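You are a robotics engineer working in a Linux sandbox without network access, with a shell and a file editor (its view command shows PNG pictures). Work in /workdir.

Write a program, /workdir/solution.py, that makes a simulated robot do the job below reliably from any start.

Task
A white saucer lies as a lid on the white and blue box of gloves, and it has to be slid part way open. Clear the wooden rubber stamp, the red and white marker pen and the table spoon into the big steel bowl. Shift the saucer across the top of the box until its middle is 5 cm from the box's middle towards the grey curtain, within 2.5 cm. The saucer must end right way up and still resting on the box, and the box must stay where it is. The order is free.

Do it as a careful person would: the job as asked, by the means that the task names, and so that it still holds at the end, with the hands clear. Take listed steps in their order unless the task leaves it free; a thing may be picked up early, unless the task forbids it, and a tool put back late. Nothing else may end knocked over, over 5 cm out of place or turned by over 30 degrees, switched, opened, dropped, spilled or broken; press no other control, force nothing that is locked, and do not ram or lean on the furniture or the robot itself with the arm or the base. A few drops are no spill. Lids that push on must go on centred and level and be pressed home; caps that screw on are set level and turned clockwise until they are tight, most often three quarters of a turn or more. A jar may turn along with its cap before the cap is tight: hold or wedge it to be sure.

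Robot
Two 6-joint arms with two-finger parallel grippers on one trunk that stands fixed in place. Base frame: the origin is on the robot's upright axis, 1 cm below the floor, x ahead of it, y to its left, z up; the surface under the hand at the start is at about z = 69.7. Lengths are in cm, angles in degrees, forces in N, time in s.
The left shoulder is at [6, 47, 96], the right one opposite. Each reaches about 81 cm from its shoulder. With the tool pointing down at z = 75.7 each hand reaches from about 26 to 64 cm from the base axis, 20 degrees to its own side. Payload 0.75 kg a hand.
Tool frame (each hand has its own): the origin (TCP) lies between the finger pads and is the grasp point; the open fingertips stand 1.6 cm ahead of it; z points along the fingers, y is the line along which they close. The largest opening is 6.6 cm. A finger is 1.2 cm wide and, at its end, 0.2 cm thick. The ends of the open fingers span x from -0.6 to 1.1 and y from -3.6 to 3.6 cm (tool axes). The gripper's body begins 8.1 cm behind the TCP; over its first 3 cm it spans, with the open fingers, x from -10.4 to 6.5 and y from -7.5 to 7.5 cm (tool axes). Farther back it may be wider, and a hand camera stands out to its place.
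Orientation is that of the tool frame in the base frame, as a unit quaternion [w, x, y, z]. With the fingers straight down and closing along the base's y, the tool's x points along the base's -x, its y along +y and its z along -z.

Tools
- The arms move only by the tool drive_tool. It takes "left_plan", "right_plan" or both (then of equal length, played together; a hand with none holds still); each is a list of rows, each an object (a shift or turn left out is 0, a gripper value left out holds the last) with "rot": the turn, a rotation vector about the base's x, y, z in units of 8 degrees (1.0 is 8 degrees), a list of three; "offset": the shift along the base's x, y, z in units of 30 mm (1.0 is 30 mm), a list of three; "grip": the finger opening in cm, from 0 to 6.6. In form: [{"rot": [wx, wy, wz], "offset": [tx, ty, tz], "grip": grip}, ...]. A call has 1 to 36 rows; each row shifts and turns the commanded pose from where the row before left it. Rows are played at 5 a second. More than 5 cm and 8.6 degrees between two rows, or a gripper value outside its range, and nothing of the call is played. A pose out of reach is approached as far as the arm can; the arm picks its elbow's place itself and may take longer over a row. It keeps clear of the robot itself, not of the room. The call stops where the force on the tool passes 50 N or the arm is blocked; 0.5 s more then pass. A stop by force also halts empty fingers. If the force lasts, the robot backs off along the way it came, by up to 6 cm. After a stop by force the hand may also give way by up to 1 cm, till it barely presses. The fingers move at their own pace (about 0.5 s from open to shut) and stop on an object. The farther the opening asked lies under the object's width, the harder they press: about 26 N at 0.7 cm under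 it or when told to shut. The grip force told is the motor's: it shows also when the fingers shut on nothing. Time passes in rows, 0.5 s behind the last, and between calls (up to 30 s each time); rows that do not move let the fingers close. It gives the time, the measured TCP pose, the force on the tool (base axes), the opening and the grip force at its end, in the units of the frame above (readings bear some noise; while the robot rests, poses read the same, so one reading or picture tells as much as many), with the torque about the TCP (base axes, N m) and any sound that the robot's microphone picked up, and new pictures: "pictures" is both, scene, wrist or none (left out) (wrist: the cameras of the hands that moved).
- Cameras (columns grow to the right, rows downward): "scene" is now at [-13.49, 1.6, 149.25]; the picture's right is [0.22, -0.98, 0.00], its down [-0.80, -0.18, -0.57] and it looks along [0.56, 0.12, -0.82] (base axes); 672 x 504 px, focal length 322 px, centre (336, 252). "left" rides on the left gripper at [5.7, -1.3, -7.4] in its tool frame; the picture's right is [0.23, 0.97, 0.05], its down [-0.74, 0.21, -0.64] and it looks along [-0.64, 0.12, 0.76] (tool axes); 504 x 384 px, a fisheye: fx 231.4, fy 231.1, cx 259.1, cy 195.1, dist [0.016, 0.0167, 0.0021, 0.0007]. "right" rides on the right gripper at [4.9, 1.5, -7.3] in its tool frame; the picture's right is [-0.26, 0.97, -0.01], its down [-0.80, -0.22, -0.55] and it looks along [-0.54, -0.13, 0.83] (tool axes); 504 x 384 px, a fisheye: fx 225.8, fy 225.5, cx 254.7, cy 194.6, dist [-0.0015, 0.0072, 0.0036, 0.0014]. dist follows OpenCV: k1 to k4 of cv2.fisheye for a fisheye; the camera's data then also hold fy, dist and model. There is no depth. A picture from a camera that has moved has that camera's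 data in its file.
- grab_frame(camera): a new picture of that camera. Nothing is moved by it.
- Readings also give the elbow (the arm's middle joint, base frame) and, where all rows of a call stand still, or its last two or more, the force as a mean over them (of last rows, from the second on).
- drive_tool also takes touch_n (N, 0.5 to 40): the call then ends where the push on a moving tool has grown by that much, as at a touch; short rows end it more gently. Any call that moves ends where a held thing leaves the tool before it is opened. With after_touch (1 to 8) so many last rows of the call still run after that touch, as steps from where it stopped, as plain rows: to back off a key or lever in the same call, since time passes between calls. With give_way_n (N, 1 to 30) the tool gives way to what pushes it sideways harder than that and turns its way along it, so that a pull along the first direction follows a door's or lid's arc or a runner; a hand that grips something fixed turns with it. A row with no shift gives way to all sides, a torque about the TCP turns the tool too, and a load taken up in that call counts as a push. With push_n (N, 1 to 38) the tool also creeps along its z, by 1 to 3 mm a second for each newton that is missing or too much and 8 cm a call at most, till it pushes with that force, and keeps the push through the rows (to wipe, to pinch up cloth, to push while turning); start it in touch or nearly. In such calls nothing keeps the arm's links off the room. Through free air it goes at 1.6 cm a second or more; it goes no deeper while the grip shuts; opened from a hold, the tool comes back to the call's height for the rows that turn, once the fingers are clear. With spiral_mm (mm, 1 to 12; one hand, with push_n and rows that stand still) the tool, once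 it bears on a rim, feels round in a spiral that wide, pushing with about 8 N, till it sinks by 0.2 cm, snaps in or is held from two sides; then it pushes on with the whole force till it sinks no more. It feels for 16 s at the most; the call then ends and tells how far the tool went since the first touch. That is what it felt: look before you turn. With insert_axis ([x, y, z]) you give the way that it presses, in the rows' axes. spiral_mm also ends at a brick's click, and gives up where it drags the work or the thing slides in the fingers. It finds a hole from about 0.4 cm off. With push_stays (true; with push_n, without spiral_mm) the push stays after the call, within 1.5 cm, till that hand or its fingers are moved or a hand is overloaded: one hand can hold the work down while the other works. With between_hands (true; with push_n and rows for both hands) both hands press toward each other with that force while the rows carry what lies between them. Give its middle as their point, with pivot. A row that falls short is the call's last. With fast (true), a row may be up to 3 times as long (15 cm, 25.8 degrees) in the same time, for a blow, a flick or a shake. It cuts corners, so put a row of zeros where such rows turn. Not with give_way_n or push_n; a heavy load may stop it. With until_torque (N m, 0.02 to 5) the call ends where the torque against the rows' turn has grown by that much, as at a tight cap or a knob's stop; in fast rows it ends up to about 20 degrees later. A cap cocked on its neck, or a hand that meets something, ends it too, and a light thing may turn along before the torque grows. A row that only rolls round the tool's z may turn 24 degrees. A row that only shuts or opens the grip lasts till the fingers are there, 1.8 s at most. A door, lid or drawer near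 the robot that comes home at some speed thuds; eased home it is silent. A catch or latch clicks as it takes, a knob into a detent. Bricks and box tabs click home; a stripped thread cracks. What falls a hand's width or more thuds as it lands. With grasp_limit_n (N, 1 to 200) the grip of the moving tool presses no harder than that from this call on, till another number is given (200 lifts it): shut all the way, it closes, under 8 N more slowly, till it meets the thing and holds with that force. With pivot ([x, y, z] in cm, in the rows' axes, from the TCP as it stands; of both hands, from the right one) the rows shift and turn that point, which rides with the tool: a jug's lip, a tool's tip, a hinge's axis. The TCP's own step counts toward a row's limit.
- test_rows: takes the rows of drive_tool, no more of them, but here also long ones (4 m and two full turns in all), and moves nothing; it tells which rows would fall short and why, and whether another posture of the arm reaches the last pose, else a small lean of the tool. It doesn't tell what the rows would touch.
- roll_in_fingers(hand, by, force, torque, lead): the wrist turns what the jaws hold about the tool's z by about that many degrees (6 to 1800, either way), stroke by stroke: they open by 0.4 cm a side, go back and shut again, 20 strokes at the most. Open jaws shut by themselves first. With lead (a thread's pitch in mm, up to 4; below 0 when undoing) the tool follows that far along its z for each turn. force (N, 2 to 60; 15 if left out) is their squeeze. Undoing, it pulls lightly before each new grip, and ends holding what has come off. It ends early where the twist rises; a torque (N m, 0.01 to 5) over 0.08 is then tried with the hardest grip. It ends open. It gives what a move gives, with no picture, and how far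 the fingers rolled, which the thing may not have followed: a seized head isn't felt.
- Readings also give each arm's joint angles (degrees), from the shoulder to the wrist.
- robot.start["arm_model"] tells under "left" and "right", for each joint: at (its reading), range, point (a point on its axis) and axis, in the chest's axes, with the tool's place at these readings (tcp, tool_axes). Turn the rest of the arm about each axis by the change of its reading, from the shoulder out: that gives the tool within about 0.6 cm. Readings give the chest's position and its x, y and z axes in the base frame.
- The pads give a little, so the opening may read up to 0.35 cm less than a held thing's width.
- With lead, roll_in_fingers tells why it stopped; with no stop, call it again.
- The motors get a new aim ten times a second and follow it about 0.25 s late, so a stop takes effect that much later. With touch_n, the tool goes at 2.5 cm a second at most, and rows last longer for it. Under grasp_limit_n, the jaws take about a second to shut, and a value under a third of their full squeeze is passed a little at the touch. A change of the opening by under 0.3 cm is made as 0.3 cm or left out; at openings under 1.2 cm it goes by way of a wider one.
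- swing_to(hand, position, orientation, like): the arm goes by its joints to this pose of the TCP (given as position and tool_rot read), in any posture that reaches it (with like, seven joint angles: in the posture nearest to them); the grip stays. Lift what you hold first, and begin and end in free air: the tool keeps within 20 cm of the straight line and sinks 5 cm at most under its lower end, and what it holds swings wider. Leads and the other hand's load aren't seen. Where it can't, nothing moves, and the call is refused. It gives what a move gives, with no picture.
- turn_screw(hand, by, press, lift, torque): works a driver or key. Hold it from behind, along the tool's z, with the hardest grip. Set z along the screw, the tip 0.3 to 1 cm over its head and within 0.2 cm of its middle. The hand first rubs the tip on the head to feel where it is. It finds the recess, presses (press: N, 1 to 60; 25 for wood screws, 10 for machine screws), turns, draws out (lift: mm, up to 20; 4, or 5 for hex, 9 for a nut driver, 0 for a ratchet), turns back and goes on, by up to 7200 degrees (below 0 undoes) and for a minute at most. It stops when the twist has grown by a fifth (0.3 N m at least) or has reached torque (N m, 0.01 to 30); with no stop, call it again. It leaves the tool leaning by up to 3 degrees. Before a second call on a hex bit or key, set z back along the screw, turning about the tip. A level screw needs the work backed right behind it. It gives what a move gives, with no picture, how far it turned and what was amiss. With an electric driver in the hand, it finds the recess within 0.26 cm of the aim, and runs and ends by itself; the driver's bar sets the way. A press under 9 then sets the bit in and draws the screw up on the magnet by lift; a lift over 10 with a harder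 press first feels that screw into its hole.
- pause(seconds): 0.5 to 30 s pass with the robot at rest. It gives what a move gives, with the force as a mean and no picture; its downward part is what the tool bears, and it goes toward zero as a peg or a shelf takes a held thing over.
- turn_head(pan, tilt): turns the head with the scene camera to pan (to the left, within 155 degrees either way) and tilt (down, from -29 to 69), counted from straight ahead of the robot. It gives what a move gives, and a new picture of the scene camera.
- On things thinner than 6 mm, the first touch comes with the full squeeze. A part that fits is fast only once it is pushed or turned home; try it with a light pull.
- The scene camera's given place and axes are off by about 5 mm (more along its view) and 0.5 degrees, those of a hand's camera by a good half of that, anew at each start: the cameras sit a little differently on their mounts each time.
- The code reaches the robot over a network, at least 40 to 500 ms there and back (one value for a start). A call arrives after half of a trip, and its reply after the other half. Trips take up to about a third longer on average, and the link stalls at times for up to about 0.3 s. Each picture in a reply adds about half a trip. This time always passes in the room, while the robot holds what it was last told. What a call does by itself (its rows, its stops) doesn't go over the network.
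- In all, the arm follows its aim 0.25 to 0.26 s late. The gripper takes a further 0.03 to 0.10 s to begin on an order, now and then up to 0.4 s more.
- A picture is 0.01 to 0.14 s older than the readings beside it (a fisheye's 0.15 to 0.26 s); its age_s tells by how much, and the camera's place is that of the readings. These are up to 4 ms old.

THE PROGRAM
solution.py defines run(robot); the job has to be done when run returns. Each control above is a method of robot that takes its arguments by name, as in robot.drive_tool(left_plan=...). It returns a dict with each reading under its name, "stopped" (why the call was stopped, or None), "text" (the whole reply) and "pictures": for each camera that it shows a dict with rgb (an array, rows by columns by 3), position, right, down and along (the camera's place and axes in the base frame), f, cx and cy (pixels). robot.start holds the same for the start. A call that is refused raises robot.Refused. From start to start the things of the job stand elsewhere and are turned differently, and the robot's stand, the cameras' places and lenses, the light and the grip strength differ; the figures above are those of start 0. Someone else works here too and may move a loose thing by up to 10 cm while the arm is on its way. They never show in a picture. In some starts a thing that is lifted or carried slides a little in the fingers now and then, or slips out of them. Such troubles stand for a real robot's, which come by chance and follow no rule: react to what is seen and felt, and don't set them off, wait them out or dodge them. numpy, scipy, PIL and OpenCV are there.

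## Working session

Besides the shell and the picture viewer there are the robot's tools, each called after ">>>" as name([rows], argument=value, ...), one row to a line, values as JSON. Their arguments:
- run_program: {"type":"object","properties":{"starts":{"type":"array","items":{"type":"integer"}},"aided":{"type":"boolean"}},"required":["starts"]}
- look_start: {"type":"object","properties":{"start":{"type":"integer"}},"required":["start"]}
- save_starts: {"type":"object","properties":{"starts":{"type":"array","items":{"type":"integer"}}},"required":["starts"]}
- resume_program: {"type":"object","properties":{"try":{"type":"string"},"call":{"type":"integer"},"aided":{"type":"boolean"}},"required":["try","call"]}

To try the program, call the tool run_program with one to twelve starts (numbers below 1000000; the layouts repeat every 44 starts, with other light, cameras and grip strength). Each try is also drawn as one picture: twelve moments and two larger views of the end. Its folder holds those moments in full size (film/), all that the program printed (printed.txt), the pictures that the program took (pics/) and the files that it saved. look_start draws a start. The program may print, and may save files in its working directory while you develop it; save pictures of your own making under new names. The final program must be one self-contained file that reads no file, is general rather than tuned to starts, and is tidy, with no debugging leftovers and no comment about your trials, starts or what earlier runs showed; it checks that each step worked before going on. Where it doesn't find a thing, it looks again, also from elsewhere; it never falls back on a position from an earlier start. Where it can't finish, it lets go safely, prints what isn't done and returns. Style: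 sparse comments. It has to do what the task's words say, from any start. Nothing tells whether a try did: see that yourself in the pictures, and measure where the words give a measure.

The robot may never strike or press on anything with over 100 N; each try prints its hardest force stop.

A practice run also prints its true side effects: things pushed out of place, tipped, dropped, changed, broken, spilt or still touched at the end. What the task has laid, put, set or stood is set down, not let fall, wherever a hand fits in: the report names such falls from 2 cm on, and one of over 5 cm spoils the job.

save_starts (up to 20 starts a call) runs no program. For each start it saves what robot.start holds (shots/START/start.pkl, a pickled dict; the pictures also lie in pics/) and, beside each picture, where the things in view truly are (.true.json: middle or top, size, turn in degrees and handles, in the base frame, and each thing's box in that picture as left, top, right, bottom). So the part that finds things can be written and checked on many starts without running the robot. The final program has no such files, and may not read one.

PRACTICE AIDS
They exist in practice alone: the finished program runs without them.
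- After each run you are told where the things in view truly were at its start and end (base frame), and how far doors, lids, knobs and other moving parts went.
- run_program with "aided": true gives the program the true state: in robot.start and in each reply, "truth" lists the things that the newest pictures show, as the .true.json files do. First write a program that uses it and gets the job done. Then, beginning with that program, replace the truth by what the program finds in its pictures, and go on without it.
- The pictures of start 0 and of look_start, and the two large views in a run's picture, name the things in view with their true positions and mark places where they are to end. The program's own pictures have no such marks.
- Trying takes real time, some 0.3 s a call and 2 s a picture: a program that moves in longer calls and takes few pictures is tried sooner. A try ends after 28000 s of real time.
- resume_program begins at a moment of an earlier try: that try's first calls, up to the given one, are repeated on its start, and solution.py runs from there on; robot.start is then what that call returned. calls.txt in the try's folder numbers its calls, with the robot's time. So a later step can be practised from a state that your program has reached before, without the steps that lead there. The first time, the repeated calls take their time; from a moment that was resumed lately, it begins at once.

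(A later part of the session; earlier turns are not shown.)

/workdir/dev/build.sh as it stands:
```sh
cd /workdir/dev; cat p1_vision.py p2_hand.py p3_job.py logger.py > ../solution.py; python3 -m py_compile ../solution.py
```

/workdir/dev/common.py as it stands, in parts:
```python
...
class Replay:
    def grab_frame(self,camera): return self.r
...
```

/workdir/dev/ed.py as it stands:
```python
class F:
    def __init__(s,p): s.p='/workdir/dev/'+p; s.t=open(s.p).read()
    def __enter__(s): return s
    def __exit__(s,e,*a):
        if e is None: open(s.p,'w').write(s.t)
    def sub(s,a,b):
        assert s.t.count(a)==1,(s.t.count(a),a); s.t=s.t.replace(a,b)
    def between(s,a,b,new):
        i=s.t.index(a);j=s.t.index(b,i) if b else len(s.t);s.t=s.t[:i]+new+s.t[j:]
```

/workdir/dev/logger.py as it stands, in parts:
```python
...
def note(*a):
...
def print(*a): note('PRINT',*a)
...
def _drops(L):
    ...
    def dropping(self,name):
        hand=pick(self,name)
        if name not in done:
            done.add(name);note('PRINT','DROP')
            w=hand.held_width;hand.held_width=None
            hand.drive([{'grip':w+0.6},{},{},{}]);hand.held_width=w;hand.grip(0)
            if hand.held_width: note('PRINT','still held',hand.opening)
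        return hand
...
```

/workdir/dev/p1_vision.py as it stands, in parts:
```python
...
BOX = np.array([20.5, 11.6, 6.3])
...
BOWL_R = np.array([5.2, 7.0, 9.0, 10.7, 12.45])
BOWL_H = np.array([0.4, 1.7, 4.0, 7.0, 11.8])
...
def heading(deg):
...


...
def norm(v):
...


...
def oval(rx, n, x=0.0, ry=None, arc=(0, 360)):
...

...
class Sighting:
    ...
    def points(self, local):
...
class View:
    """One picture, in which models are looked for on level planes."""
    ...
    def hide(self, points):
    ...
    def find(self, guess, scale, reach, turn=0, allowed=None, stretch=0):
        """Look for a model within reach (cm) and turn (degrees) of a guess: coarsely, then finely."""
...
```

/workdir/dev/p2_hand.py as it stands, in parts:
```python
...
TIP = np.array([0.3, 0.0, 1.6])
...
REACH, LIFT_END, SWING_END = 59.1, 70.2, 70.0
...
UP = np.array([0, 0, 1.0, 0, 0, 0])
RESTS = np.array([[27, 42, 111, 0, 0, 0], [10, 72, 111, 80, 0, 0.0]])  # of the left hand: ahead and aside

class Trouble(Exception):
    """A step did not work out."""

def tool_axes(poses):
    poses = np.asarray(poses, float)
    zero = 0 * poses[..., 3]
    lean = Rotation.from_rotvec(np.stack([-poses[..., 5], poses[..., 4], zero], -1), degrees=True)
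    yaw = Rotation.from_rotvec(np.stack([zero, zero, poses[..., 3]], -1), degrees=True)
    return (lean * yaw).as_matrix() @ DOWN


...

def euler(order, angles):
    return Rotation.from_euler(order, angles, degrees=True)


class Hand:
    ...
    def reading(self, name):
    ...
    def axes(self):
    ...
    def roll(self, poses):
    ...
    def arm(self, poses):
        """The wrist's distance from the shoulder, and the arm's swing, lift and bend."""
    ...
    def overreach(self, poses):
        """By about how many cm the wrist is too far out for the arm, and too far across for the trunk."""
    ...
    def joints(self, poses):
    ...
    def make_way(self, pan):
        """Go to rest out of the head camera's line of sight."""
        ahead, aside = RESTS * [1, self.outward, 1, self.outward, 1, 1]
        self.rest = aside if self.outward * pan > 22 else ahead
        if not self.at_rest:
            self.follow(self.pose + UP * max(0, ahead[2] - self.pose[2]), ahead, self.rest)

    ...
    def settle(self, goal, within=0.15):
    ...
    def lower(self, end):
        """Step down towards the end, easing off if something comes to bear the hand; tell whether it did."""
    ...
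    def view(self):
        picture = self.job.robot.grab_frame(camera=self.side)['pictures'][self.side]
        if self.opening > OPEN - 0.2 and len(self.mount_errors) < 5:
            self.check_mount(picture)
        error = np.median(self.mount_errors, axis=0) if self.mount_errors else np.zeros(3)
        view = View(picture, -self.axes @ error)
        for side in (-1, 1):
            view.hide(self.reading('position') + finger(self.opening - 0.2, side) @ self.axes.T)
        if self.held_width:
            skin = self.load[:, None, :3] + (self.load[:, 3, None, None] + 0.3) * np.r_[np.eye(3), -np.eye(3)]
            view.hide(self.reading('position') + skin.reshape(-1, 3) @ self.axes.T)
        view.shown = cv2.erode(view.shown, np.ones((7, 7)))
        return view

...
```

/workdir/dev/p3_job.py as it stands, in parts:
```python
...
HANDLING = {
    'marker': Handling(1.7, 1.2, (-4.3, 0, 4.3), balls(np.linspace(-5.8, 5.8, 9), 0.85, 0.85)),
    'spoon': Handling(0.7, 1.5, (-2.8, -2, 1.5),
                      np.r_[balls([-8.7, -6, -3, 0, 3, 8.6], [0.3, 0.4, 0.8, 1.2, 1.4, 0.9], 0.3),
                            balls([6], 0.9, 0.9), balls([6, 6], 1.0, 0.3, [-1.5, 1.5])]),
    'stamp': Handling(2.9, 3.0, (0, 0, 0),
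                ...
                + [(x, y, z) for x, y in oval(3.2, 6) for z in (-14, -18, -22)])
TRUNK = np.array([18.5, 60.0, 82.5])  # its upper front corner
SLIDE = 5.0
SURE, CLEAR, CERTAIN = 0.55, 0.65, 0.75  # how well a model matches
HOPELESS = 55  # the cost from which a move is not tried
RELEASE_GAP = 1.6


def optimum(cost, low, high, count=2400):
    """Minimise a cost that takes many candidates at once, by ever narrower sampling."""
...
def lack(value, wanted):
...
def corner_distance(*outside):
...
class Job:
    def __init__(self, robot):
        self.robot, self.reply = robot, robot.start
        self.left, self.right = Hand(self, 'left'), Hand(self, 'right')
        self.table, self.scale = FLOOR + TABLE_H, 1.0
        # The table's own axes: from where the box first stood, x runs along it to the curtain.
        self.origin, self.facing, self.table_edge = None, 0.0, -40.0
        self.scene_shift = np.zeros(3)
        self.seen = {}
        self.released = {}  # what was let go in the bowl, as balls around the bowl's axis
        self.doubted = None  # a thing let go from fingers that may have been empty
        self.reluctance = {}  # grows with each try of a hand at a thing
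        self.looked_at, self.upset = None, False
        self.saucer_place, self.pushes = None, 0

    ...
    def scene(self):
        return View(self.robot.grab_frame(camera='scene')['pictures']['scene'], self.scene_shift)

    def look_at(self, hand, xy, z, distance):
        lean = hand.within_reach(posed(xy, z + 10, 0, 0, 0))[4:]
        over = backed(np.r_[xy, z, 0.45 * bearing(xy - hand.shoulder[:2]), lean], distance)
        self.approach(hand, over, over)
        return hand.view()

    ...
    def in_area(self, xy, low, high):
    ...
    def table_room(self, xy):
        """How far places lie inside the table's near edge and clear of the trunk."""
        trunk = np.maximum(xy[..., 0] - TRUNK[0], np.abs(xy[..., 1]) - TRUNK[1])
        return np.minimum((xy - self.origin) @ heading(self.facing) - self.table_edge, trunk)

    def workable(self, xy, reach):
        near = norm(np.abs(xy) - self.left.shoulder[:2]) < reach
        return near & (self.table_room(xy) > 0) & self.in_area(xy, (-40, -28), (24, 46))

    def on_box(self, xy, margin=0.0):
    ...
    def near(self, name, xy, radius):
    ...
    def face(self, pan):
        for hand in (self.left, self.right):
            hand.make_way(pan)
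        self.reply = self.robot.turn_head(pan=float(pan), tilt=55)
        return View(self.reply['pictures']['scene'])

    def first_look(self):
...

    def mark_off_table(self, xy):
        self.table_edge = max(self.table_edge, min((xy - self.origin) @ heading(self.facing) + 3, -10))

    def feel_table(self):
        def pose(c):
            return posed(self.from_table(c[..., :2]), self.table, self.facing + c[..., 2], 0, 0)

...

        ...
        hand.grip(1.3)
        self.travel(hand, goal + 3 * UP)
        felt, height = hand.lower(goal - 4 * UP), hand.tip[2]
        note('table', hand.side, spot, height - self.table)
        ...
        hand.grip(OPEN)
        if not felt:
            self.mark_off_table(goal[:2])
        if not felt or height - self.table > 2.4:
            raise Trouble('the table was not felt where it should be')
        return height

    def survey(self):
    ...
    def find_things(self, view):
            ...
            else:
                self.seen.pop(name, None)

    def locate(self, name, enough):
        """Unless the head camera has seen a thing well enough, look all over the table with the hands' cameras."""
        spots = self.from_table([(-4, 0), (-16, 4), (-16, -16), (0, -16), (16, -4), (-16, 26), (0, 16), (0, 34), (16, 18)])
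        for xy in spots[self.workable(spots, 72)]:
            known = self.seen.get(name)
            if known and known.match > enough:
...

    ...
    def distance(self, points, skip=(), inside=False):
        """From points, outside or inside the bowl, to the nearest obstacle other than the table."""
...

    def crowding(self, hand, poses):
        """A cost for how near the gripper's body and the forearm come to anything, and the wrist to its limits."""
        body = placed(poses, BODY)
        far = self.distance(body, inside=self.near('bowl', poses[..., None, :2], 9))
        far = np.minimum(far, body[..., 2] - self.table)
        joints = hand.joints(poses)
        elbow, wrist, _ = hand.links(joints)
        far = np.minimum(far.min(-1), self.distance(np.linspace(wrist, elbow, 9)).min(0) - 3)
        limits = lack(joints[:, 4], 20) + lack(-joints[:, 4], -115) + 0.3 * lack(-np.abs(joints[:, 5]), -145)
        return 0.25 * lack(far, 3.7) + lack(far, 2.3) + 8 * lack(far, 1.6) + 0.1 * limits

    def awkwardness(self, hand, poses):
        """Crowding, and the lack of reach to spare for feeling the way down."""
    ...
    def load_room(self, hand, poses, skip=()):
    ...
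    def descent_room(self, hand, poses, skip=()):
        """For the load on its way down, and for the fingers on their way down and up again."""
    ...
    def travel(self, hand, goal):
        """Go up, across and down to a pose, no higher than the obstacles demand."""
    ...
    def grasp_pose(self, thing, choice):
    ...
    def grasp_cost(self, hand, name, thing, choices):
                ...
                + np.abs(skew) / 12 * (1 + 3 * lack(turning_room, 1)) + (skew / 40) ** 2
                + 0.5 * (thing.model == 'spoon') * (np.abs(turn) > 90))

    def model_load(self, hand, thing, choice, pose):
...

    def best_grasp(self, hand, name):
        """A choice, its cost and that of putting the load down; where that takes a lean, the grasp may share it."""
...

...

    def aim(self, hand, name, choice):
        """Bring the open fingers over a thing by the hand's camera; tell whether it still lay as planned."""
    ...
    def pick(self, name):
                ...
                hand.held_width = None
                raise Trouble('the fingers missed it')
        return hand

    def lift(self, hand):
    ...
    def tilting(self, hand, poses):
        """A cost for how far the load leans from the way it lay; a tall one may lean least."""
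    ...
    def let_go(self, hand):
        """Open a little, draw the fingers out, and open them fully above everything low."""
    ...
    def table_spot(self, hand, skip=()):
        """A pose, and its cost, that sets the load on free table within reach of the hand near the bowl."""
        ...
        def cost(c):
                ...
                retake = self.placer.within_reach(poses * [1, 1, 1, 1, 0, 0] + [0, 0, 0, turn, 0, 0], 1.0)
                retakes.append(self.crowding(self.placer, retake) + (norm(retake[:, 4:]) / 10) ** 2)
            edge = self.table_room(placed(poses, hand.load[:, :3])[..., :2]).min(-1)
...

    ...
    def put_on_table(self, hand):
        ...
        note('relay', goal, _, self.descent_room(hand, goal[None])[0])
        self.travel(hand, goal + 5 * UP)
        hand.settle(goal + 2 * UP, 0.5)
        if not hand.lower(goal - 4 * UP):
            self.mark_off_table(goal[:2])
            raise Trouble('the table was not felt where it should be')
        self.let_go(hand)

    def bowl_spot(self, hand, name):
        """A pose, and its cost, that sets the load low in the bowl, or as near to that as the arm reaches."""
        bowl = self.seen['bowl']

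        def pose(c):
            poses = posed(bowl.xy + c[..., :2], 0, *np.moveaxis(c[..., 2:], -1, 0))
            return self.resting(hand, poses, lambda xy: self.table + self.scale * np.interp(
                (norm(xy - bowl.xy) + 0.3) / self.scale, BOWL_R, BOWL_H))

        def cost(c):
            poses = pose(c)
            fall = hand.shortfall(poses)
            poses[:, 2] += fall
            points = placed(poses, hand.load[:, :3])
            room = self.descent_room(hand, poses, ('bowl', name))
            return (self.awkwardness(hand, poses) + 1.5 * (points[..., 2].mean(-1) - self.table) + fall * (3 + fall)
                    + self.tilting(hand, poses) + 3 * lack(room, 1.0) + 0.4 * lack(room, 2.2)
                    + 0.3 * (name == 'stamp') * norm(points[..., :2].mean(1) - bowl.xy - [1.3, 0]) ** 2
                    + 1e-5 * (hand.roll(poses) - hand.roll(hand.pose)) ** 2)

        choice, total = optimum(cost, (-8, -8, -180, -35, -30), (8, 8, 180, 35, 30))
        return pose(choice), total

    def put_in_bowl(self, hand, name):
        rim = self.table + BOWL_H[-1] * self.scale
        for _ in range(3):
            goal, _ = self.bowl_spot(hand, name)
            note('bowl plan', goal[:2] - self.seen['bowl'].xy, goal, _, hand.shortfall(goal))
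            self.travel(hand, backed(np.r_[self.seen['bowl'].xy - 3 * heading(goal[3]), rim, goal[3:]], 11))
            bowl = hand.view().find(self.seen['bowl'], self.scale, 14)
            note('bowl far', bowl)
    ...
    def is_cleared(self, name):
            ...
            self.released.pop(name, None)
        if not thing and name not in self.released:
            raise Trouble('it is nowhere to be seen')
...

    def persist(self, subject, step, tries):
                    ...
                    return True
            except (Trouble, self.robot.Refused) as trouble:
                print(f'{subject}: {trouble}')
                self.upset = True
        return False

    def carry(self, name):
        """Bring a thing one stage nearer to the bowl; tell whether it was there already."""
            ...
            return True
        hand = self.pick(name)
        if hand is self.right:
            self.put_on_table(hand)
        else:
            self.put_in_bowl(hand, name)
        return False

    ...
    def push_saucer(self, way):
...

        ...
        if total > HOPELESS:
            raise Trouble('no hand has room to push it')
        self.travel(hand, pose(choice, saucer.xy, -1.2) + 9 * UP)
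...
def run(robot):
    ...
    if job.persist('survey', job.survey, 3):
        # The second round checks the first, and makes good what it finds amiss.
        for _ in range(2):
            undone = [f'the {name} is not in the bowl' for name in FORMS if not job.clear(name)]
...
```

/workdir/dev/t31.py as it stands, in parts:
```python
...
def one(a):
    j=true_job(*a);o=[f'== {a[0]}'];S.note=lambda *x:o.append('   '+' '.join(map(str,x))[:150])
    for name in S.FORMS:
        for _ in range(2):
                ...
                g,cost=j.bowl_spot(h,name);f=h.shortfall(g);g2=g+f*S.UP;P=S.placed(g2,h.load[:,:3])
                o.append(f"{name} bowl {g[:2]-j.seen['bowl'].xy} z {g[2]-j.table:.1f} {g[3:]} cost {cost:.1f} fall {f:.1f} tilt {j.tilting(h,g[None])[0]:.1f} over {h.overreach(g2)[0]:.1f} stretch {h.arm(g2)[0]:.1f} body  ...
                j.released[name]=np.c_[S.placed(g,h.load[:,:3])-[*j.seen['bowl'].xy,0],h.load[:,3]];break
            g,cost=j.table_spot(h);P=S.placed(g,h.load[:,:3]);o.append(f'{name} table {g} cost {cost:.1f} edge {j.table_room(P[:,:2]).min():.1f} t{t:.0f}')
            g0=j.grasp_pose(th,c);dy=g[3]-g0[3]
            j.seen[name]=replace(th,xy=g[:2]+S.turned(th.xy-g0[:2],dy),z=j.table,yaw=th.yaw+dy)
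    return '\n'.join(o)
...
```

```bash
cd /workdir/dev && awk '$1>=250 && $1<=264' ../runs/026_start66/notes.txt | grep -v -E 'search|update' | cut -c1-130; cat tj.py | head -12; python3 tj.py 026_start66 252 262 | cut -c1-200; python3 - <<'EOF'
import pickle,cv2,numpy as np
L=pickle.load(open('/workdir/runs/026_start66/log.pkl','rb'))
C=[x for x in L if x[0]!='note']
print(C[257][2]['text'][:300])
a=[x[2]['pictures']['scene']['rgb'] for x in C if x[0]=='turn_head'][1]
h=[list(x[2]['pictures'].values())[0]['rgb'] for x in C if x[0]=='grab_frame'][0]
cv2.imwrite('m.png',np.hstack([cv2.resize(a[20:212,240:520],None,fx=3,fy=3,interpolation=cv2.INTER_CUBIC),cv2.resize(h,None,fx=1.5,fy=1.5)])[...,::-1])
EOF
```

```text
250 step 0.28 2.50
251 step 0.19 3.00
252 step -0.00 4.50
253 step 0.04 7.90
254 eased 0.00 2.90
254 down -0.29 [ 0.81 -0.13 -0.29] [ 60.64 -82.12  84.74 221.   -19.12   5.84]
255 grip 2.01 29.40 [ 0.75 -0.1  -0.29]
255 lift [0.01 0.  ]
256 moved [-0.36  0.22 -0.77  0.37  0.15  0.12]
256 lifted 2.01
256 relay [  31.39  -76.34   78.21 -140.35  -22.68    5.85] 0.57 5.25
257 moved [ 0.37 -0.92  2.21 -0.92 -2.3   2.51]
258 PRINT marker: something is in the way
259 moved [ 0.05 -0.22  1.1   0.27 -0.96  1.48]
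259 relay [  30.84  -75.69   78.13 -140.22  -22.03    5.58] 0.56 5.72
260 moved [ 1.14 -1.25  2.32 -0.04 -2.65  2.84]
261 PRINT marker: something is in the way
262 moved [-0.25  0.23 -0.13  0.44  0.32 -0.35]
262 relay [  30.9   -75.76   78.1  -140.15  -22.73    6.69] 0.55 5.78
263 moved [ 1.2  -1.42  2.4  -0.51 -2.59  3.3 ]
264 PRINT marker: something is in the way
import pickle,sys,numpy as np
L=pickle.load(open('/workdir/runs/'+sys.argv[1]+'/log.pkl','rb'));n=0
for name,k,r in L:
    if name=='note':continue
    if name!='start':n+=1
    if int(sys.argv[2])<=n<=int(sys.argv[3]) and name=='drive_tool':
        s='left' if 'left_plan' in k else 'right';rows=k[s+'_plan']
        print(n,(3*np.sum([x.get('offset',[0,0,0]) for x in rows],0)).round(1),(8*np.sum([x.get('rot',[0,0,0]) for x in rows],0)).round(1),r[s+'_joint angles'],r[s+'_position'][2],r[s+'_contact_force'],[l[:150] for l in r['text'].split('\n') if 'reach' in l or 'short' in l or 'clear' in l])
252 [ 0.1 -0.  -0.3] [ 0. -0. -0.] [-34.7, 56.0, 0.0, 40.3, 6.8, 63.5, 102.2] 85.88 [-25.0, 15.8, 4.5] []
253 [ 0.1 -0.  -0.3] [ 0. -0. -0.] [-34.7, 56.2, 0.0, 40.1, 6.8, 63.5, 102.2] 85.84 [-26.1, 16.0, 7.9] []
254 [-0.1 -0.   2. ] [-0.7 -1.   0. ] [-34.8, 56.3, 0.0, 39.8, 7.1, 63.6, 102.2] 85.88 [21.1, -16.3, 2.9] []
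255 [0 0 0] [0 0 0] [-34.7, 56.2, 0.0, 40.1, 6.9, 63.5, 102.2] 85.88 [-10.1, 5.5, 0.6] []
256 [-0.4  0.1  6.3] [-1.3 -1.5 -0.1] [-34.7, 53.6, 0.0, 36.9, 6.4, 69.3, 102.8] 90.11 [-1.9, 1.4, -8.3] []
257 [-30.1   5.7  -8.8] [ 2.8 -0.5 -1.3] [-59.0, 7.6, 0.0, 124.9, 33.8, 31.4, 55.6] 86.78 [-1.3, -1.3, 24.2] []
258 [ 0.6 -1.1  3.2] [-3.2 -3.2 -1. ] [-59.4, 7.5, 0.0, 124.8, 34.2, 31.9, 55.4] 86.9 [-0.1, 0.6, -9.6] []
259 [-2.4  0.9 12.8] [-1.2 -0.5 -0.1] [-62.3, -8.5, 0.0, 116.2, 23.1, 53.4, 68.2] 99.76 [1.0, -0.3, -8.2] []
260 [  1.5   1.1 -17.3] [5.8 5.5 1.7] [-58.2, 7.3, 0.0, 125.1, 33.0, 31.1, 56.0] 86.81 [-0.6, -1.2, 35.8] []
261 [ 1.2 -1.5  3.3] [-3.9 -3.4 -0.5] [-58.1, 7.3, 0.0, 125.0, 33.1, 30.8, 56.1] 86.95 [-5.7, 10.3, 0.8] []
262 [-2.4  1.  12.7] [-1.2 -0.5 -0.1] [-61.0, -7.9, 0.0, 117.5, 21.9, 52.5, 68.3] 98.56 [1.4, 0.3, -8.7] []
clock: 759.9
left_position: [30.03, 46.99, 115.64]
left_tool_rot: [-0.004, 0.0, 1.0, 0.001]
left_contact_force: [1.3, -0.8, 1.6]
left_torque: [-0.03, 0.04, 0.01]
left_opening: 6.6
left_finger_force: 0.0
left_joint angles: [0.1, -19.4, 0.0, 91.2, -0.1, 108.6, 0.1]
left_elbow: [1.71, 47.0, 126.31]
rig
```

View /workdir/dev/m.png

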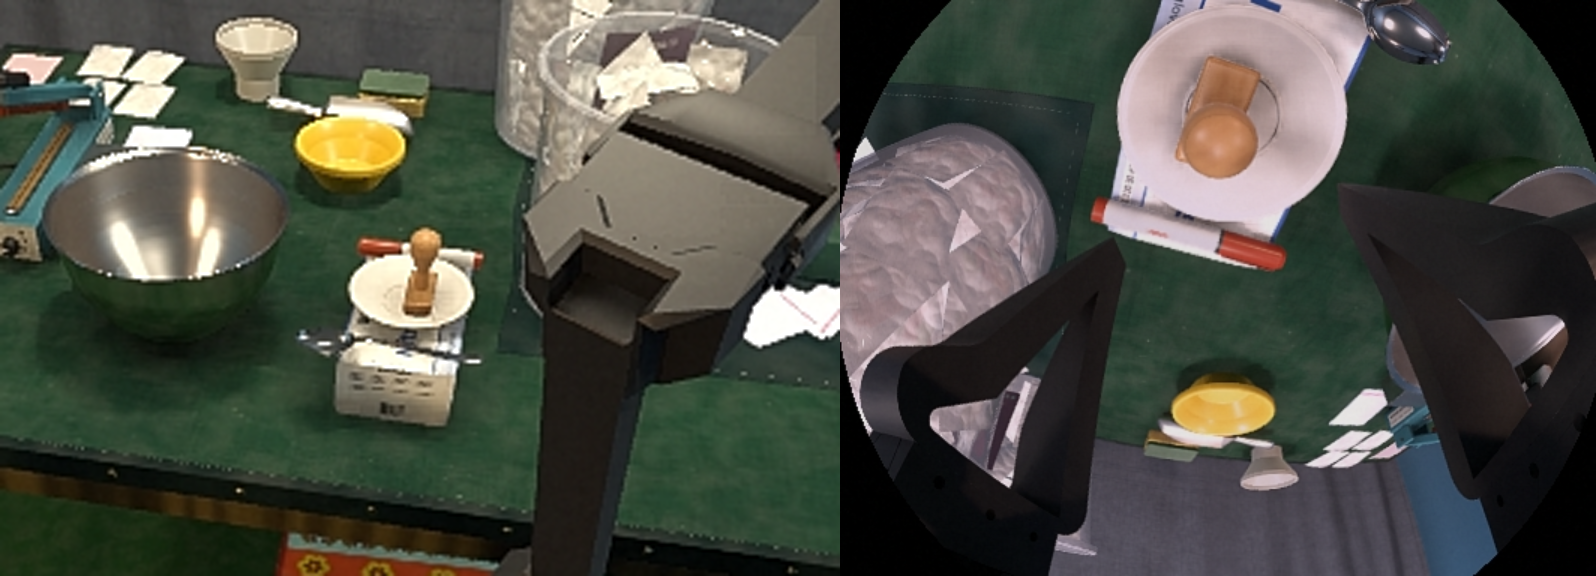

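```bash
cd /workdir/dev && cat > e54.py <<'EOF'
from ed import F
with F('p2_hand.py') as f:
    f.sub('[10, 72, 111, 80, 0, 0.0]','[12, 82, 111, 80, 0, 0.0]')
    f.sub('self.outward * pan > 22','self.outward * pan > 25')
    f.sub('''def tool_axes(poses):''','''class NoWay(Trouble):
    """A step cannot work as things stand."""


def tool_axes(poses):''')
    f.sub('''def euler(order''','''def skin(centres, radii):
    return (centres[:, None] + np.multiply.outer(radii, np.r_[np.eye(3), -np.eye(3)])).reshape(-1, 3)


def euler(order''')
    f.sub('''            skin = self.load[:, None, :3] + (self.load[:, 3, None, None] + 0.3) * np.r_[np.eye(3), -np.eye(3)]
            view.hide(self.reading('position') + skin.reshape(-1, 3) @ self.axes.T)
''','''            view.hide(self.reading('position') + skin(self.load[:, :3], self.load[:, 3] + 0.3) @ self.axes.T)
''')
with F('p3_job.py') as f:
    f.sub('''TRUNK = np.array''','''# The same parts as blocks, by their undersides: middle x, half length, half width, z.
BLOCKS = np.array([(0.6, 2.6, 3, -4.6), (0, 2.2, 7.5, -7.3), (3, 3.5, 2, -6.6), (-5.5, 5.5, 2.5, -9.5)])
TRUNK = np.array''')
    f.sub('''        self.scene_shift = np.zeros(3)
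''','''        self.bad_spots = []  # where no free table was met
        self.scene_shift = np.zeros(3)
''')
    f.sub('''        self.seen = {}
''','''        self.seen = {}  # a loose thing that has gone out of sight stays here, with a match of zero
''')
    f.sub('''        return View(self.robot.grab_frame(camera='scene')['pictures']['scene'], self.scene_shift)
''','''        view = View(self.robot.grab_frame(camera='scene')['pictures']['scene'], self.scene_shift)
        for hand in (self.left, self.right):
            upper_arm = np.array([hand.shoulder, hand.reading('elbow')])
            if ((upper_arm - view.position) @ view.axes[:, 2] > 20).all():
                view.hide(skin(upper_arm, [4, 8]))
        return view
''')
    f.sub('''        return View(self.reply['pictures']['scene'])
''','''        return self.scene()
''')
    f.sub('''        return np.minimum((xy - self.origin) @ heading(self.facing) - self.table_edge, trunk)
''','''        edge = (xy - self.origin) @ heading(self.facing) - self.table_edge
        return np.min([trunk, edge, *(norm(xy - spot) - 4 for spot in self.bad_spots)], 0)
''')
    f.sub('''        return near & (self.table_room(xy) > 0) & self.in_area(xy, (-40, -28), (24, 46))
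''','''        return near & (np.abs(xy) > TRUNK[:2]).any(-1) & self.in_area(xy, (self.table_edge - 2, -28), (24, 46))
''')
    f.between('    def mark_off_table','    def feel_table','')
    f.sub('''        self.travel(hand, goal + 3 * UP)
        felt''','''        self.bad_spots.append(goal[:2])
        self.travel(hand, goal + 3 * UP)
        felt''')
    f.sub('''        if not felt:
            self.mark_off_table(goal[:2])
''','')
    f.sub('''        return height
''','''        self.bad_spots.pop()
        return height
''')
    f.sub('''        self.travel(hand, goal + 5 * UP)
        hand.settle(goal + 2 * UP, 0.5)
        if not hand.lower(goal - 4 * UP):
            self.mark_off_table(goal[:2])
            raise Trouble('the table was not felt where it should be')
        self.let_go(hand)
''','''        try:
            self.travel(hand, goal + 5 * UP)
            hand.settle(goal + 2 * UP, 0.5)
            if not hand.lower(goal - 4 * UP):
                raise Trouble('the table was not felt where it should be')
        except Trouble:
            if hand.held_width:
                self.bad_spots.append(goal[:2])
            raise
        self.let_go(hand)

    def box_spot(self, hand, choice):
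        """A pose, and its cost, that lays the marker across the box's near end for the other hand."""
        box = self.seen['box']
        xy = box.xy - (BOX[0] / 2 - 2.1) * self.scale * heading(box.yaw)
        plans = []
        for side in (-90, 90):
            laid = Sighting('marker', xy, self.box_top, box.yaw + side)
            pose = self.grasp_pose(laid, choice)
            plans.append((pose, self.grasp_cost(hand, 'marker', laid, choice[None])[0]
                          + 200 * lack(self.load_room(hand, pose, ('box', 'saucer', 'marker')), 1.5)))
        pose, cost = min(plans, key=lambda plan: plan[1])
        return pose, BOX_DETOUR + cost + self.grasp_choice(self.placer, 'marker', laid)[1]

    def put_on_box(self, hand, goal):
        self.travel(hand, goal + 8 * UP)
        hand.settle(goal + 4 * UP, 0.5)
        saucer = hand.view().find(self.seen['saucer'], self.scale, 3)
        note('box relay', goal, saucer, self.seen['saucer'])
        if saucer.match < SURE - 0.1:
            raise Trouble('the saucer is no longer there')
        goal[:2] += saucer.xy - self.seen['saucer'].xy
        hand.settle(goal + 2 * UP, 0.2)
        if not hand.lower(goal - 2.5 * UP):
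            raise Trouble("the box's top was not felt where it should be")
        self.let_go(hand)
''')
    f.sub('''RELEASE_GAP = 1.6''','''BOX_DETOUR = 20  # the cost of handing over on the box rather than on the table
RELEASE_GAP = 1.6''')
    f.sub('''            else:
                self.seen.pop(name, None)
''','''            elif name in self.released:
                self.seen.pop(name, None)
            elif name in self.seen:
                self.seen[name] = replace(self.seen[name], match=0)
''')
    f.sub('''        for xy in spots[self.workable(spots, 72)]:
''','''        if name in self.seen:
            spots = np.r_[[self.seen[name].xy], spots]
        for xy in spots[self.workable(spots, 72)]:
''')
    f.sub('''        if not thing and name not in self.released:''','''        if not (thing and thing.match) and name not in self.released:''')
    f.sub('''        far = self.distance(body, inside=self.near('bowl', poses[..., None, :2], 9))
        far = np.minimum(far, body[..., 2] - self.table)
''','''        inside = self.near('bowl', poses[:, None, :2], 9)
        far = self.distance(body, inside=inside & self.near('bowl', body[..., :2], BOWL_R[-1]))
        far = np.minimum(far, body[..., 2] - self.table)
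        if inside.any():
            far = np.where(inside, np.minimum(far, self.rim_room(poses)[:, None]), far)
''')
    f.sub('lack(-np.abs(joints[:, 5]), -145)','lack(-np.abs(joints[:, 5]), -155)')
    f.sub('''    def crowding(self''','''    def rim_room(self, poses):
        rim = self.seen['bowl'].points(np.insert(oval(BOWL_R[-1], 36), 2, BOWL_H[-1], 1) * self.scale)
        x, y, z = np.moveaxis((rim - poses[:, None, :3]) @ tool_axes(poses) + TIP, -1, 0)[..., None]
        middle, length, width, underside = BLOCKS.T
        return corner_distance(np.abs(x - middle) - length, np.abs(y) - width, z - underside).min((1, 2))

    def crowding(self''')
    f.sub('''                + 0.5 * (thing.model == 'spoon') * (np.abs(turn) > 90))''','''                + 0.5 * (thing.model == 'spoon') * (np.abs(turn) > 90) + 0.02 * lack(-np.abs(hand.roll(poses)), -143))''')
    f.between('    def best_grasp(self','    def aim(self','''    def grasp_choice(self, hand, name, thing, leans=(-38, 38)):
        least, _, greatest = HANDLING[thing.model].along
        skew = 45 if thing.model != 'stamp' and thing.z < self.table + 1 else 0
        return optimum(lambda c: self.grasp_cost(hand, name, thing, c),
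                       (least, -180, leans[0], -30, -skew), (greatest, 180, leans[1], 30, skew))

    def grasp_and_onward(self, hand, name, *leans):
        """A choice, its cost, and that of putting the load down afterwards."""
        thing = self.seen[name]
        choice, cost = self.grasp_choice(hand, name, thing, *leans)
        if cost > HOPELESS:
            return choice, np.inf, np.inf
        self.model_load(hand, thing, choice, self.grasp_pose(thing, choice))
        if hand is self.placer:
            return choice, cost, self.bowl_spot(hand, name)[1]
        onward = self.table_spot(hand, (name,))[1]
        if name == 'marker' and onward > BOX_DETOUR:
            onward = min(onward, self.box_spot(hand, choice)[1])
        return choice, cost, onward if onward < HOPELESS else np.inf

    def plan_grasp(self, name):
        """Choose a hand and a grasp; what the hand far from the bowl takes is laid down for the other."""
        plans = []
        for hand in (self.left, self.right):
            ways = [self.grasp_and_onward(hand, name)]
            if hand is self.placer and norm(self.seen['bowl'].xy - hand.shoulder[:2]) > REACH + 2:
                # Only a leaning hand reaches a far bowl, and the grasp may have to share that lean.
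                ways += [self.grasp_and_onward(hand, name, (lean, lean)) for lean in (-22, -14, 14, 22, 30, 38)]
            note('grasps', hand.side[0], np.array([way[1:] for way in ways]).round(1).tolist())
            choice, cost, onward = min(ways, key=lambda way: way[1] + 0.5 * way[2])
            plans.append((cost + (0 if hand is self.placer else 2.2 + 0.5 * onward) + self.reluctance[hand], hand, choice))
        cost, hand, choice = min(plans, key=lambda plan: plan[0])
        note('plan', name, hand.side[0], choice.round(1), cost)
        if cost == np.inf:
            raise NoWay('no hand has room to take it')
        self.reluctance[hand] += 1 if hand is self.placer else 5
        return hand, choice

''')
    f.sub('''                raise Trouble('the fingers missed it')
        return hand
''','''                raise Trouble('the fingers missed it')
        return hand, choice
''')
    f.sub('''        hand = self.pick(name)
        if hand is self.right:
            self.put_on_table(hand)
        else:
            self.put_in_bowl(hand, name)
''','''        hand, choice = self.pick(name)
        goal, cost = self.box_spot(hand, choice) if name == 'marker' and hand is not self.placer else (None, np.inf)
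        if hand is self.placer:
            self.put_in_bowl(hand, name)
        elif cost < HOPELESS and cost < self.table_spot(hand)[1]:
            self.put_on_box(hand, goal)
        else:
            self.put_on_table(hand)
''')
    f.sub('''            except (Trouble, self.robot.Refused) as trouble:
                print(f'{subject}: {trouble}')
                self.upset = True
''','''            except (Trouble, self.robot.Refused) as trouble:
                print(f'{subject}: {trouble}')
                self.upset = True
                if isinstance(trouble, NoWay):
                    break
''')
    f.sub("raise Trouble('no hand has room to push it')","raise NoWay('no hand has room to push it')")
    f.sub('''        # The second round checks the first, and makes good what it finds amiss.
        for _ in range(2):''','''        # Each round checks the one before, and makes good what it finds amiss.
        for _ in range(3):''')
    f.sub('retakes.append(self.crowding(self.placer, retake)','retakes.append(self.awkwardness(self.placer, retake)')
    f.between('''            room = self.descent_room(hand, poses, ('bowl', name))''','    def put_in_bowl','''            room = self.descent_room(hand, poses, ('bowl', name))
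            sinking = points[..., 2].mean(-1) - self.table - (4.4 if name == 'spoon' else 2.3) * self.scale
            out, across = hand.overreach(poses - 1.3 * UP)
            reach = np.minimum(3.5 * lack(-out, 0.9), 2) + 3.5 * lack(-across, 0.9) + 50 * lack(-hand.arm(poses)[0], -REACH)
            return (self.crowding(hand, poses) + reach + 1.5 * sinking + lack(-sinking, -3) + fall * (1 + fall)
                    + self.tilting(hand, poses) + 3 * lack(room, 1.0) + 0.4 * lack(room, 2.2)
                    + 3 * lack(-norm(points[..., :2] - bowl.xy).max(-1), -BOWL_R[3] * self.scale)
                    + 0.3 * (name == 'stamp') * norm(points[..., :2].mean(1) - bowl.xy - [1.3, 0]) ** 2
                    + 1e-5 * (hand.roll(poses) - hand.roll(hand.pose)) ** 2)

        plans = [optimum(cost, (-8, -8, yaw, -38, -30), (8, 8, yaw + 90, 38, 30), 1500) for yaw in range(0, 360, 90)]
        choice, total = min(plans, key=lambda plan: plan[1])
        return pose(choice), total

''')
EOF
python3 e54.py && sed -i 's/        hand=pick(self,name)/        hand,c=pick(self,name)/; s/        return hand$/        return hand,c/' logger.py && sed -i "s/for name in S.FORMS:/for name in ('stamp','marker','spoon','marker'):\n        if name in j.released: continue/; s/g,cost=j.table_spot(h);/g,cost=min([j.table_spot(h)]+([j.box_spot(h,c)] if name=='marker' else []),key=lambda p:p[1]);/; s/z=j.table,yaw/z=j.box_top if j.on_box(g[:2]) else j.table,yaw/; s/body {j.distance(S.placed(g2,S.BODY),inside=True).min():.1f}/rim {j.rim_room(g2[None])[0]:.1f} crowd {j.crowding(h,g2[None])[0]:.1f} roll {h.roll(g):.0f}/" t31.py && sh build.sh && python3 t31.py
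```

```text
== 21
   grasps l [[10.1, 24.8], [12.5, 28.4], [17.9, 22.6], [16.1, 22.0], [11.5, 23.9], [10.3, 24.7], [10.6, 22.7]]
   grasps r [[0.0, 50.7]]
   plan stamp l [  0.  131.5  38.   18.2   0. ] 10.598017068251517
stamp bowl [1.7 5.8] z 7.2 [145.  -40.3   7.6] cost 22.7 fall 1.1 tilt 0.2 over -0.1 stretch 54.7 rim 1.6 crowd 2.3 roll 173 mid 5.6 t49
   grasps l [[inf, inf], [inf, inf], [inf, inf], [inf, inf], [inf, inf], [inf, inf], [inf, inf]]
   grasps r [[1.9, 39.3]]
   plan marker r [ -4.3 -43.3  -3.4  -2.2   0. ] 23.687100635834184
marker table [ 48.3   2.1  71.4 -86.2 -16.  -25.7] cost 40.5 edge 5.8 t26
   grasps l [[24.4, 9.1], [27.1, 9.0], [32.6, 9.8], [34.0, 10.1], [26.8, 9.5], [37.3, 13.3], [44.0, 8.4]]
   grasps r [[inf, inf]]
   plan marker l [ -4.3  61.8 -31.7 -10.7  34.1] 24.431638616935626
marker bowl [-7.2  5. ] z 7.2 [309.6 -18.5   3.9] cost 9.1 fall 0.0 tilt 1.1 over -1.3 stretch 54.6 rim 1.0 crowd 1.5 roll -18 mid 6.1 t41
   grasps l [[3.4, 10.9], [5.8, 10.1], [3.9, 10.2], [4.5, 9.9], [6.5, 9.7], [10.0, 9.3], [16.3, 9.4]]
   grasps r [[1.2, 46.4]]
   plan spoon l [ -2.8   8.9  -6.7 -11.7   0. ] 3.359601077693073
spoon bowl [-3.2  5.7] z 8.6 [234.2 -23.    6.3] cost 10.9 fall 0.0 tilt 1.5 over -1.0 stretch 55.4 rim 1.8 crowd 1.5 roll -96 mid 8.2 t48
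== 22
   grasps l [[inf, inf]]
   grasps r [[0.0, 61.4], [2.5, 30.3], [1.0, 39.3], [1.0, 29.8], [2.5, 21.7], [4.6, 20.8], [7.4, 24.3]]
   plan stamp r [  0.  140.5  22.   -0.    0. ] 2.4693877673587115
stamp bowl [-4.8  2.3] z 7.8 [150.2 -22.3  11.7] cost 21.7 fall 0.0 tilt 1.2 over -0.4 stretch 58.7 rim 1.6 crowd 1.8 roll 162 mid 4.8 t41
   grasps l [[inf, inf]]
   grasps r [[9.5, 19.1], [12.4, 25.9], [11.0, 22.8], [11.3, 22.5], [18.5, 25.8], [30.4, 26.2], [45.6, 35.3]]
   plan marker r [-4.3 80.   6.6 15.5  0. ] 9.45479126684028
marker bowl [-8.  -6.9] z 8.2 [100.3 -32.1   9. ] cost 19.1 fall 0.0 tilt 1.1 over -3.9 stretch 55.2 rim -0.4 crowd 3.5 roll 121 mid 8.0 t42
   grasps l [[inf, inf]]
   grasps r [[1.0, 20.1], [3.2, 17.2], [1.9, 16.8], [1.8, 17.1], [3.0, 15.1], [5.1, 14.0], [8.3, 10.2]]
   plan spoon r [ -2.8  20.4 -14.    3.6   0. ] 1.8557451664869606
spoon bowl [-5.9 -2.6] z 9.3 [ 85.8 -24.2  13.5] cost 16.8 fall 0.0 tilt 5.0 over -0.8 stretch 58.3 rim 1.5 crowd 1.9 roll 102 mid 8.1 t41
== 29
   grasps l [[inf, inf], [inf, inf], [inf, inf], [inf, inf], [inf, inf], [inf, inf], [inf, inf]]
   grasps r [[0.0, 1.5]]
   plan stamp r [  0.  125.6   0.   -0.    0. ] 2.9626863256252576
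stamp table [31.3 -1.9 81.2 38.9 -0.3 -0.2] cost 1.5 edge 6.0 t24
   grasps l [[0.1, 4.1], [2.5, -0.1], [1.0, 0.2], [1.0, 5.5], [2.5, 3.1], [4.8, 5.1], [13.0, 10.7]]
   grasps r [[0.1, 1.1]]
   plan stamp l [  0.  110.1 -14.    0.    0. ] 1.0000000234642918
stamp bowl [1.3 0.4] z 5.5 [330.5 -12.4   7.4] cost 0.2 fall 0.0 tilt 0.0 over -1.0 stretch 58.1 rim 4.9 crowd 0.0 roll 11 mid 2.5 t50
   grasps l [[inf, inf], [inf, inf], [inf, inf], [inf, inf], [inf, inf], [inf, inf], [inf, inf]]
   grasps r [[1.4, 1.6]]
   plan marker r [-4.   3.7 -1.7 -0.7  0. ] 4.396421288485768
marker table [28.2 -1.3 76.3 88.  -0.2 -2.2] cost 1.6 edge 3.6 t23
   grasps l [[0.4, 6.3], [3.0, 6.1], [1.4, 5.5], [1.3, 6.2], [3.0, 7.1], [5.8, 8.3], [8.9, 9.7]]
   grasps r [[0.5, 1.6]]
   plan marker l [  -0.5 -179.1    2.5   -2.2    0. ] 0.43005223039796453
marker bowl [-4.3  2.1] z 4.9 [115.8   4.6   3.1] cost 6.3 fall 0.0 tilt 0.1 over -1.1 stretch 58.0 rim 2.4 crowd 0.5 roll 158 mid 5.8 t48
   grasps l [[7.2, 5.3], [17.4, 3.9], [inf, inf], [inf, inf], [17.2, 3.1], [12.6, 3.4], [16.5, 5.8]]
   grasps r [[0.4, 2.1]]
   plan spoon r [-2.8 45.5 -2.2 -1.8  0. ] 3.695536766820283
spoon table [29.  -2.5 76.4 82.4 -1.  -3.7] cost 1.9 edge 3.6 t40
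   grasps l [[0.5, 4.3], [4.0, 4.8], [1.6, 4.6], [2.2, 5.2], [4.0, 5.6], [6.2, 7.0], [9.5, 10.3]]
   grasps r [[0.2, 1.7]]
   plan spoon l [-2.8  5.5 -2.4  1.1 -2.5] 0.4606782314955968
spoon bowl [-1.3  5.7] z 6.4 [236.3  -2.3  -4.7] cost 4.3 fall 0.0 tilt 0.3 over -0.8 stretch 58.3 rim 2.7 crowd 0.3 roll -86 mid 6.7 t48
== 25
   grasps l [[1.0, 1.7]]
   grasps r [[0.0, 23.8]]
   plan stamp l [  0.  154.   12.4  -5.7   0. ] 1.0243044484325228
stamp bowl [3.  0.7] z 4.8 [217.2 -12.4  -2.5] cost 1.7 fall 0.0 tilt 0.1 over -3.7 stretch 52.0 rim 2.4 crowd 0.8 roll -113 mid 2.3 t15
   grasps l [[4.7, 3.3]]
   grasps r [[1.7, 18.6]]
   plan marker l [  4.2 -42.3  16.1   5.9   0. ] 4.711055430263687
marker bowl [-3.6 -3.1] z 4.0 [244.8   6.2  -5.1] cost 3.3 fall 0.0 tilt 0.9 over -1.4 stretch 55.2 rim 2.3 crowd 0.6 roll -78 mid 3.5 t16
   grasps l [[0.7, 1.4]]
   grasps r [[0.7, 12.1]]
   plan spoon l [-2.8 66.4 -5.4 -3.   0. ] 0.6784003457021868
spoon bowl [-1.7  3.2] z 4.5 [294.   -1.1  -5. ] cost 1.4 fall 0.0 tilt 0.4 over -4.3 stretch 51.1 rim 3.3 crowd 0.3 roll -36 mid 4.5 t16
```

```bash
cd /workdir/dev && cat > e55.py <<'EOF'
from ed import F
with F('p3_job.py') as f:
    f.sub('''HOPELESS = 55  # the cost from which a move is not tried
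BOX_DETOUR = 20  # the cost of handing over on the box rather than on the table
''','''POOR, HOPELESS = 28, 55  # the costs from which a move is avoided, and not tried at all
''')
    f.sub('BOX_DETOUR + cost','cost')
    f.sub('''onward > BOX_DETOUR:
            onward = min(onward, self.box_spot(hand, choice)[1])''','''onward > POOR:
            onward = self.box_spot(hand, choice)[1]''')
    f.sub('''        goal, cost = self.box_spot(hand, choice) if name == 'marker' and hand is not self.placer else (None, np.inf)
''','')
    f.sub('''        elif cost < HOPELESS and cost < self.table_spot(hand)[1]:
            self.put_on_box(hand, goal)''','''        elif name == 'marker' and self.table_spot(hand)[1] > POOR and self.box_spot(hand, choice)[1] < HOPELESS:
            self.put_on_box(hand, choice)''')
    f.sub('''    def put_on_box(self, hand, goal):
''','''    def put_on_box(self, hand, choice):
        goal, _ = self.box_spot(hand, choice)
''')
    f.sub('''        inside = self.near('bowl', poses[:, None, :2], 9)
''','''        wall = np.interp((poses[:, 2:3] - self.table) / self.scale, BOWL_H, BOWL_R)
        inside = self.near('bowl', poses[:, None, :2], np.maximum(wall, 9))
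''')
    f.sub('''        limits = lack(joints[:, 4], 20) + lack(-joints[:, 4], -115) + 0.3 * lack(-np.abs(joints[:, 5]), -155)
''','''        roll = np.abs([joints[:, 5], hand.roll(poses)]).max(0)
        limits = lack(joints[:, 4], 20) + lack(-joints[:, 4], -115) + 0.5 * lack(-roll, -155)
''')
    f.sub('''norm(points[..., :2] - bowl.xy).max(-1), -BOWL_R[3] * self.scale)''','''norm(points[..., :2] - bowl.xy).max(-1), -BOWL_R[3] * self.scale)
                    + 3 * lack(-norm(c[:, :2]), -8 * self.scale)''')
EOF
python3 e55.py && sh build.sh && python3 t31.py | grep -v -E 'grasps|^ *plan' 
```

```text
== 21
stamp bowl [1.  4.9] z 6.6 [181.  -30.8  18.6] cost 24.8 fall 1.3 tilt 1.4 over -0.1 stretch 55.1 rim 1.3 crowd 3.3 roll -150 mid 5.3 t47
no hand has room to take it
spoon bowl [-4.7  4.8] z 8.6 [247.8 -23.2   4.2] cost 10.5 fall 0.0 tilt 1.2 over -1.2 stretch 55.0 rim 1.7 crowd 1.6 roll -81 mid 8.4 t47
marker table [32.8 -8.4 72.9 45.  -0.9 -4. ] cost 6.6 edge 3.1 t25
marker bowl [-3.9  1.7] z 7.0 [ 73.6 -28.4   8.1] cost 18.7 fall 0.0 tilt 2.4 over -0.2 stretch 55.2 rim 1.2 crowd 4.0 roll 107 mid 6.7 t50
== 22
stamp bowl [-5.2  1.5] z 7.9 [144.4 -21.7  13.8] cost 22.3 fall 0.0 tilt 1.8 over -0.6 stretch 58.5 rim 1.8 crowd 1.6 roll 157 mid 4.9 t39
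marker bowl [-4.2 -6.3] z 9.6 [124.9 -32.6  10.3] cost 23.4 fall 0.0 tilt 1.7 over -0.7 stretch 58.4 rim 1.5 crowd 2.5 roll 144 mid 8.4 t40
spoon bowl [-3.  5.] z 9.0 [199.6 -29.2  -2.1] cost 15.6 fall 0.0 tilt 1.2 over -0.4 stretch 58.7 rim 2.0 crowd 0.9 roll -151 mid 9.7 t40
== 29
stamp table [31.3 -0.3 81.2 16.8 -0.4 -0.1] cost 1.4 edge 5.4 t22
stamp bowl [1.3 0.1] z 5.5 [322.8 -11.5   8.9] cost 0.1 fall 0.0 tilt 0.0 over -1.0 stretch 58.1 rim 5.0 crowd 0.0 roll 3 mid 2.5 t48
marker table [28.6 -1.6 76.2 89.3 -2.3 -1.6] cost 1.7 edge 4.0 t23
marker bowl [-4.4  6.5] z 5.1 [40.2  3.4 -8.7] cost 6.7 fall 0.0 tilt 0.2 over -1.2 stretch 57.9 rim 1.7 crowd 1.3 roll 80 mid 5.9 t47
spoon table [29.1 -3.  76.3 83.4  0.2 -1.9] cost 1.8 edge 3.9 t40
spoon bowl [-4.  -0.8] z 4.9 [37.5  0.9  9. ] cost 2.1 fall 0.0 tilt 0.5 over -1.1 stretch 57.9 rim 2.7 crowd 0.7 roll 82 mid 5.1 t47
== 25
stamp bowl [3.  0.7] z 4.8 [217.2 -12.4  -2.5] cost 1.7 fall 0.0 tilt 0.1 over -3.7 stretch 52.0 rim 2.4 crowd 0.8 roll -113 mid 2.3 t15
marker bowl [-4.  -3.6] z 3.8 [244.3   6.9  -3.7] cost 3.3 fall 0.0 tilt 1.1 over -1.4 stretch 55.1 rim 2.3 crowd 0.8 roll -78 mid 3.2 t15
spoon bowl [-2.3  3.1] z 4.5 [304.1   3.5  -5.1] cost 1.1 fall 0.0 tilt 0.6 over -3.7 stretch 52.1 rim 3.6 crowd 0.2 roll -25 mid 4.5 t15
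```

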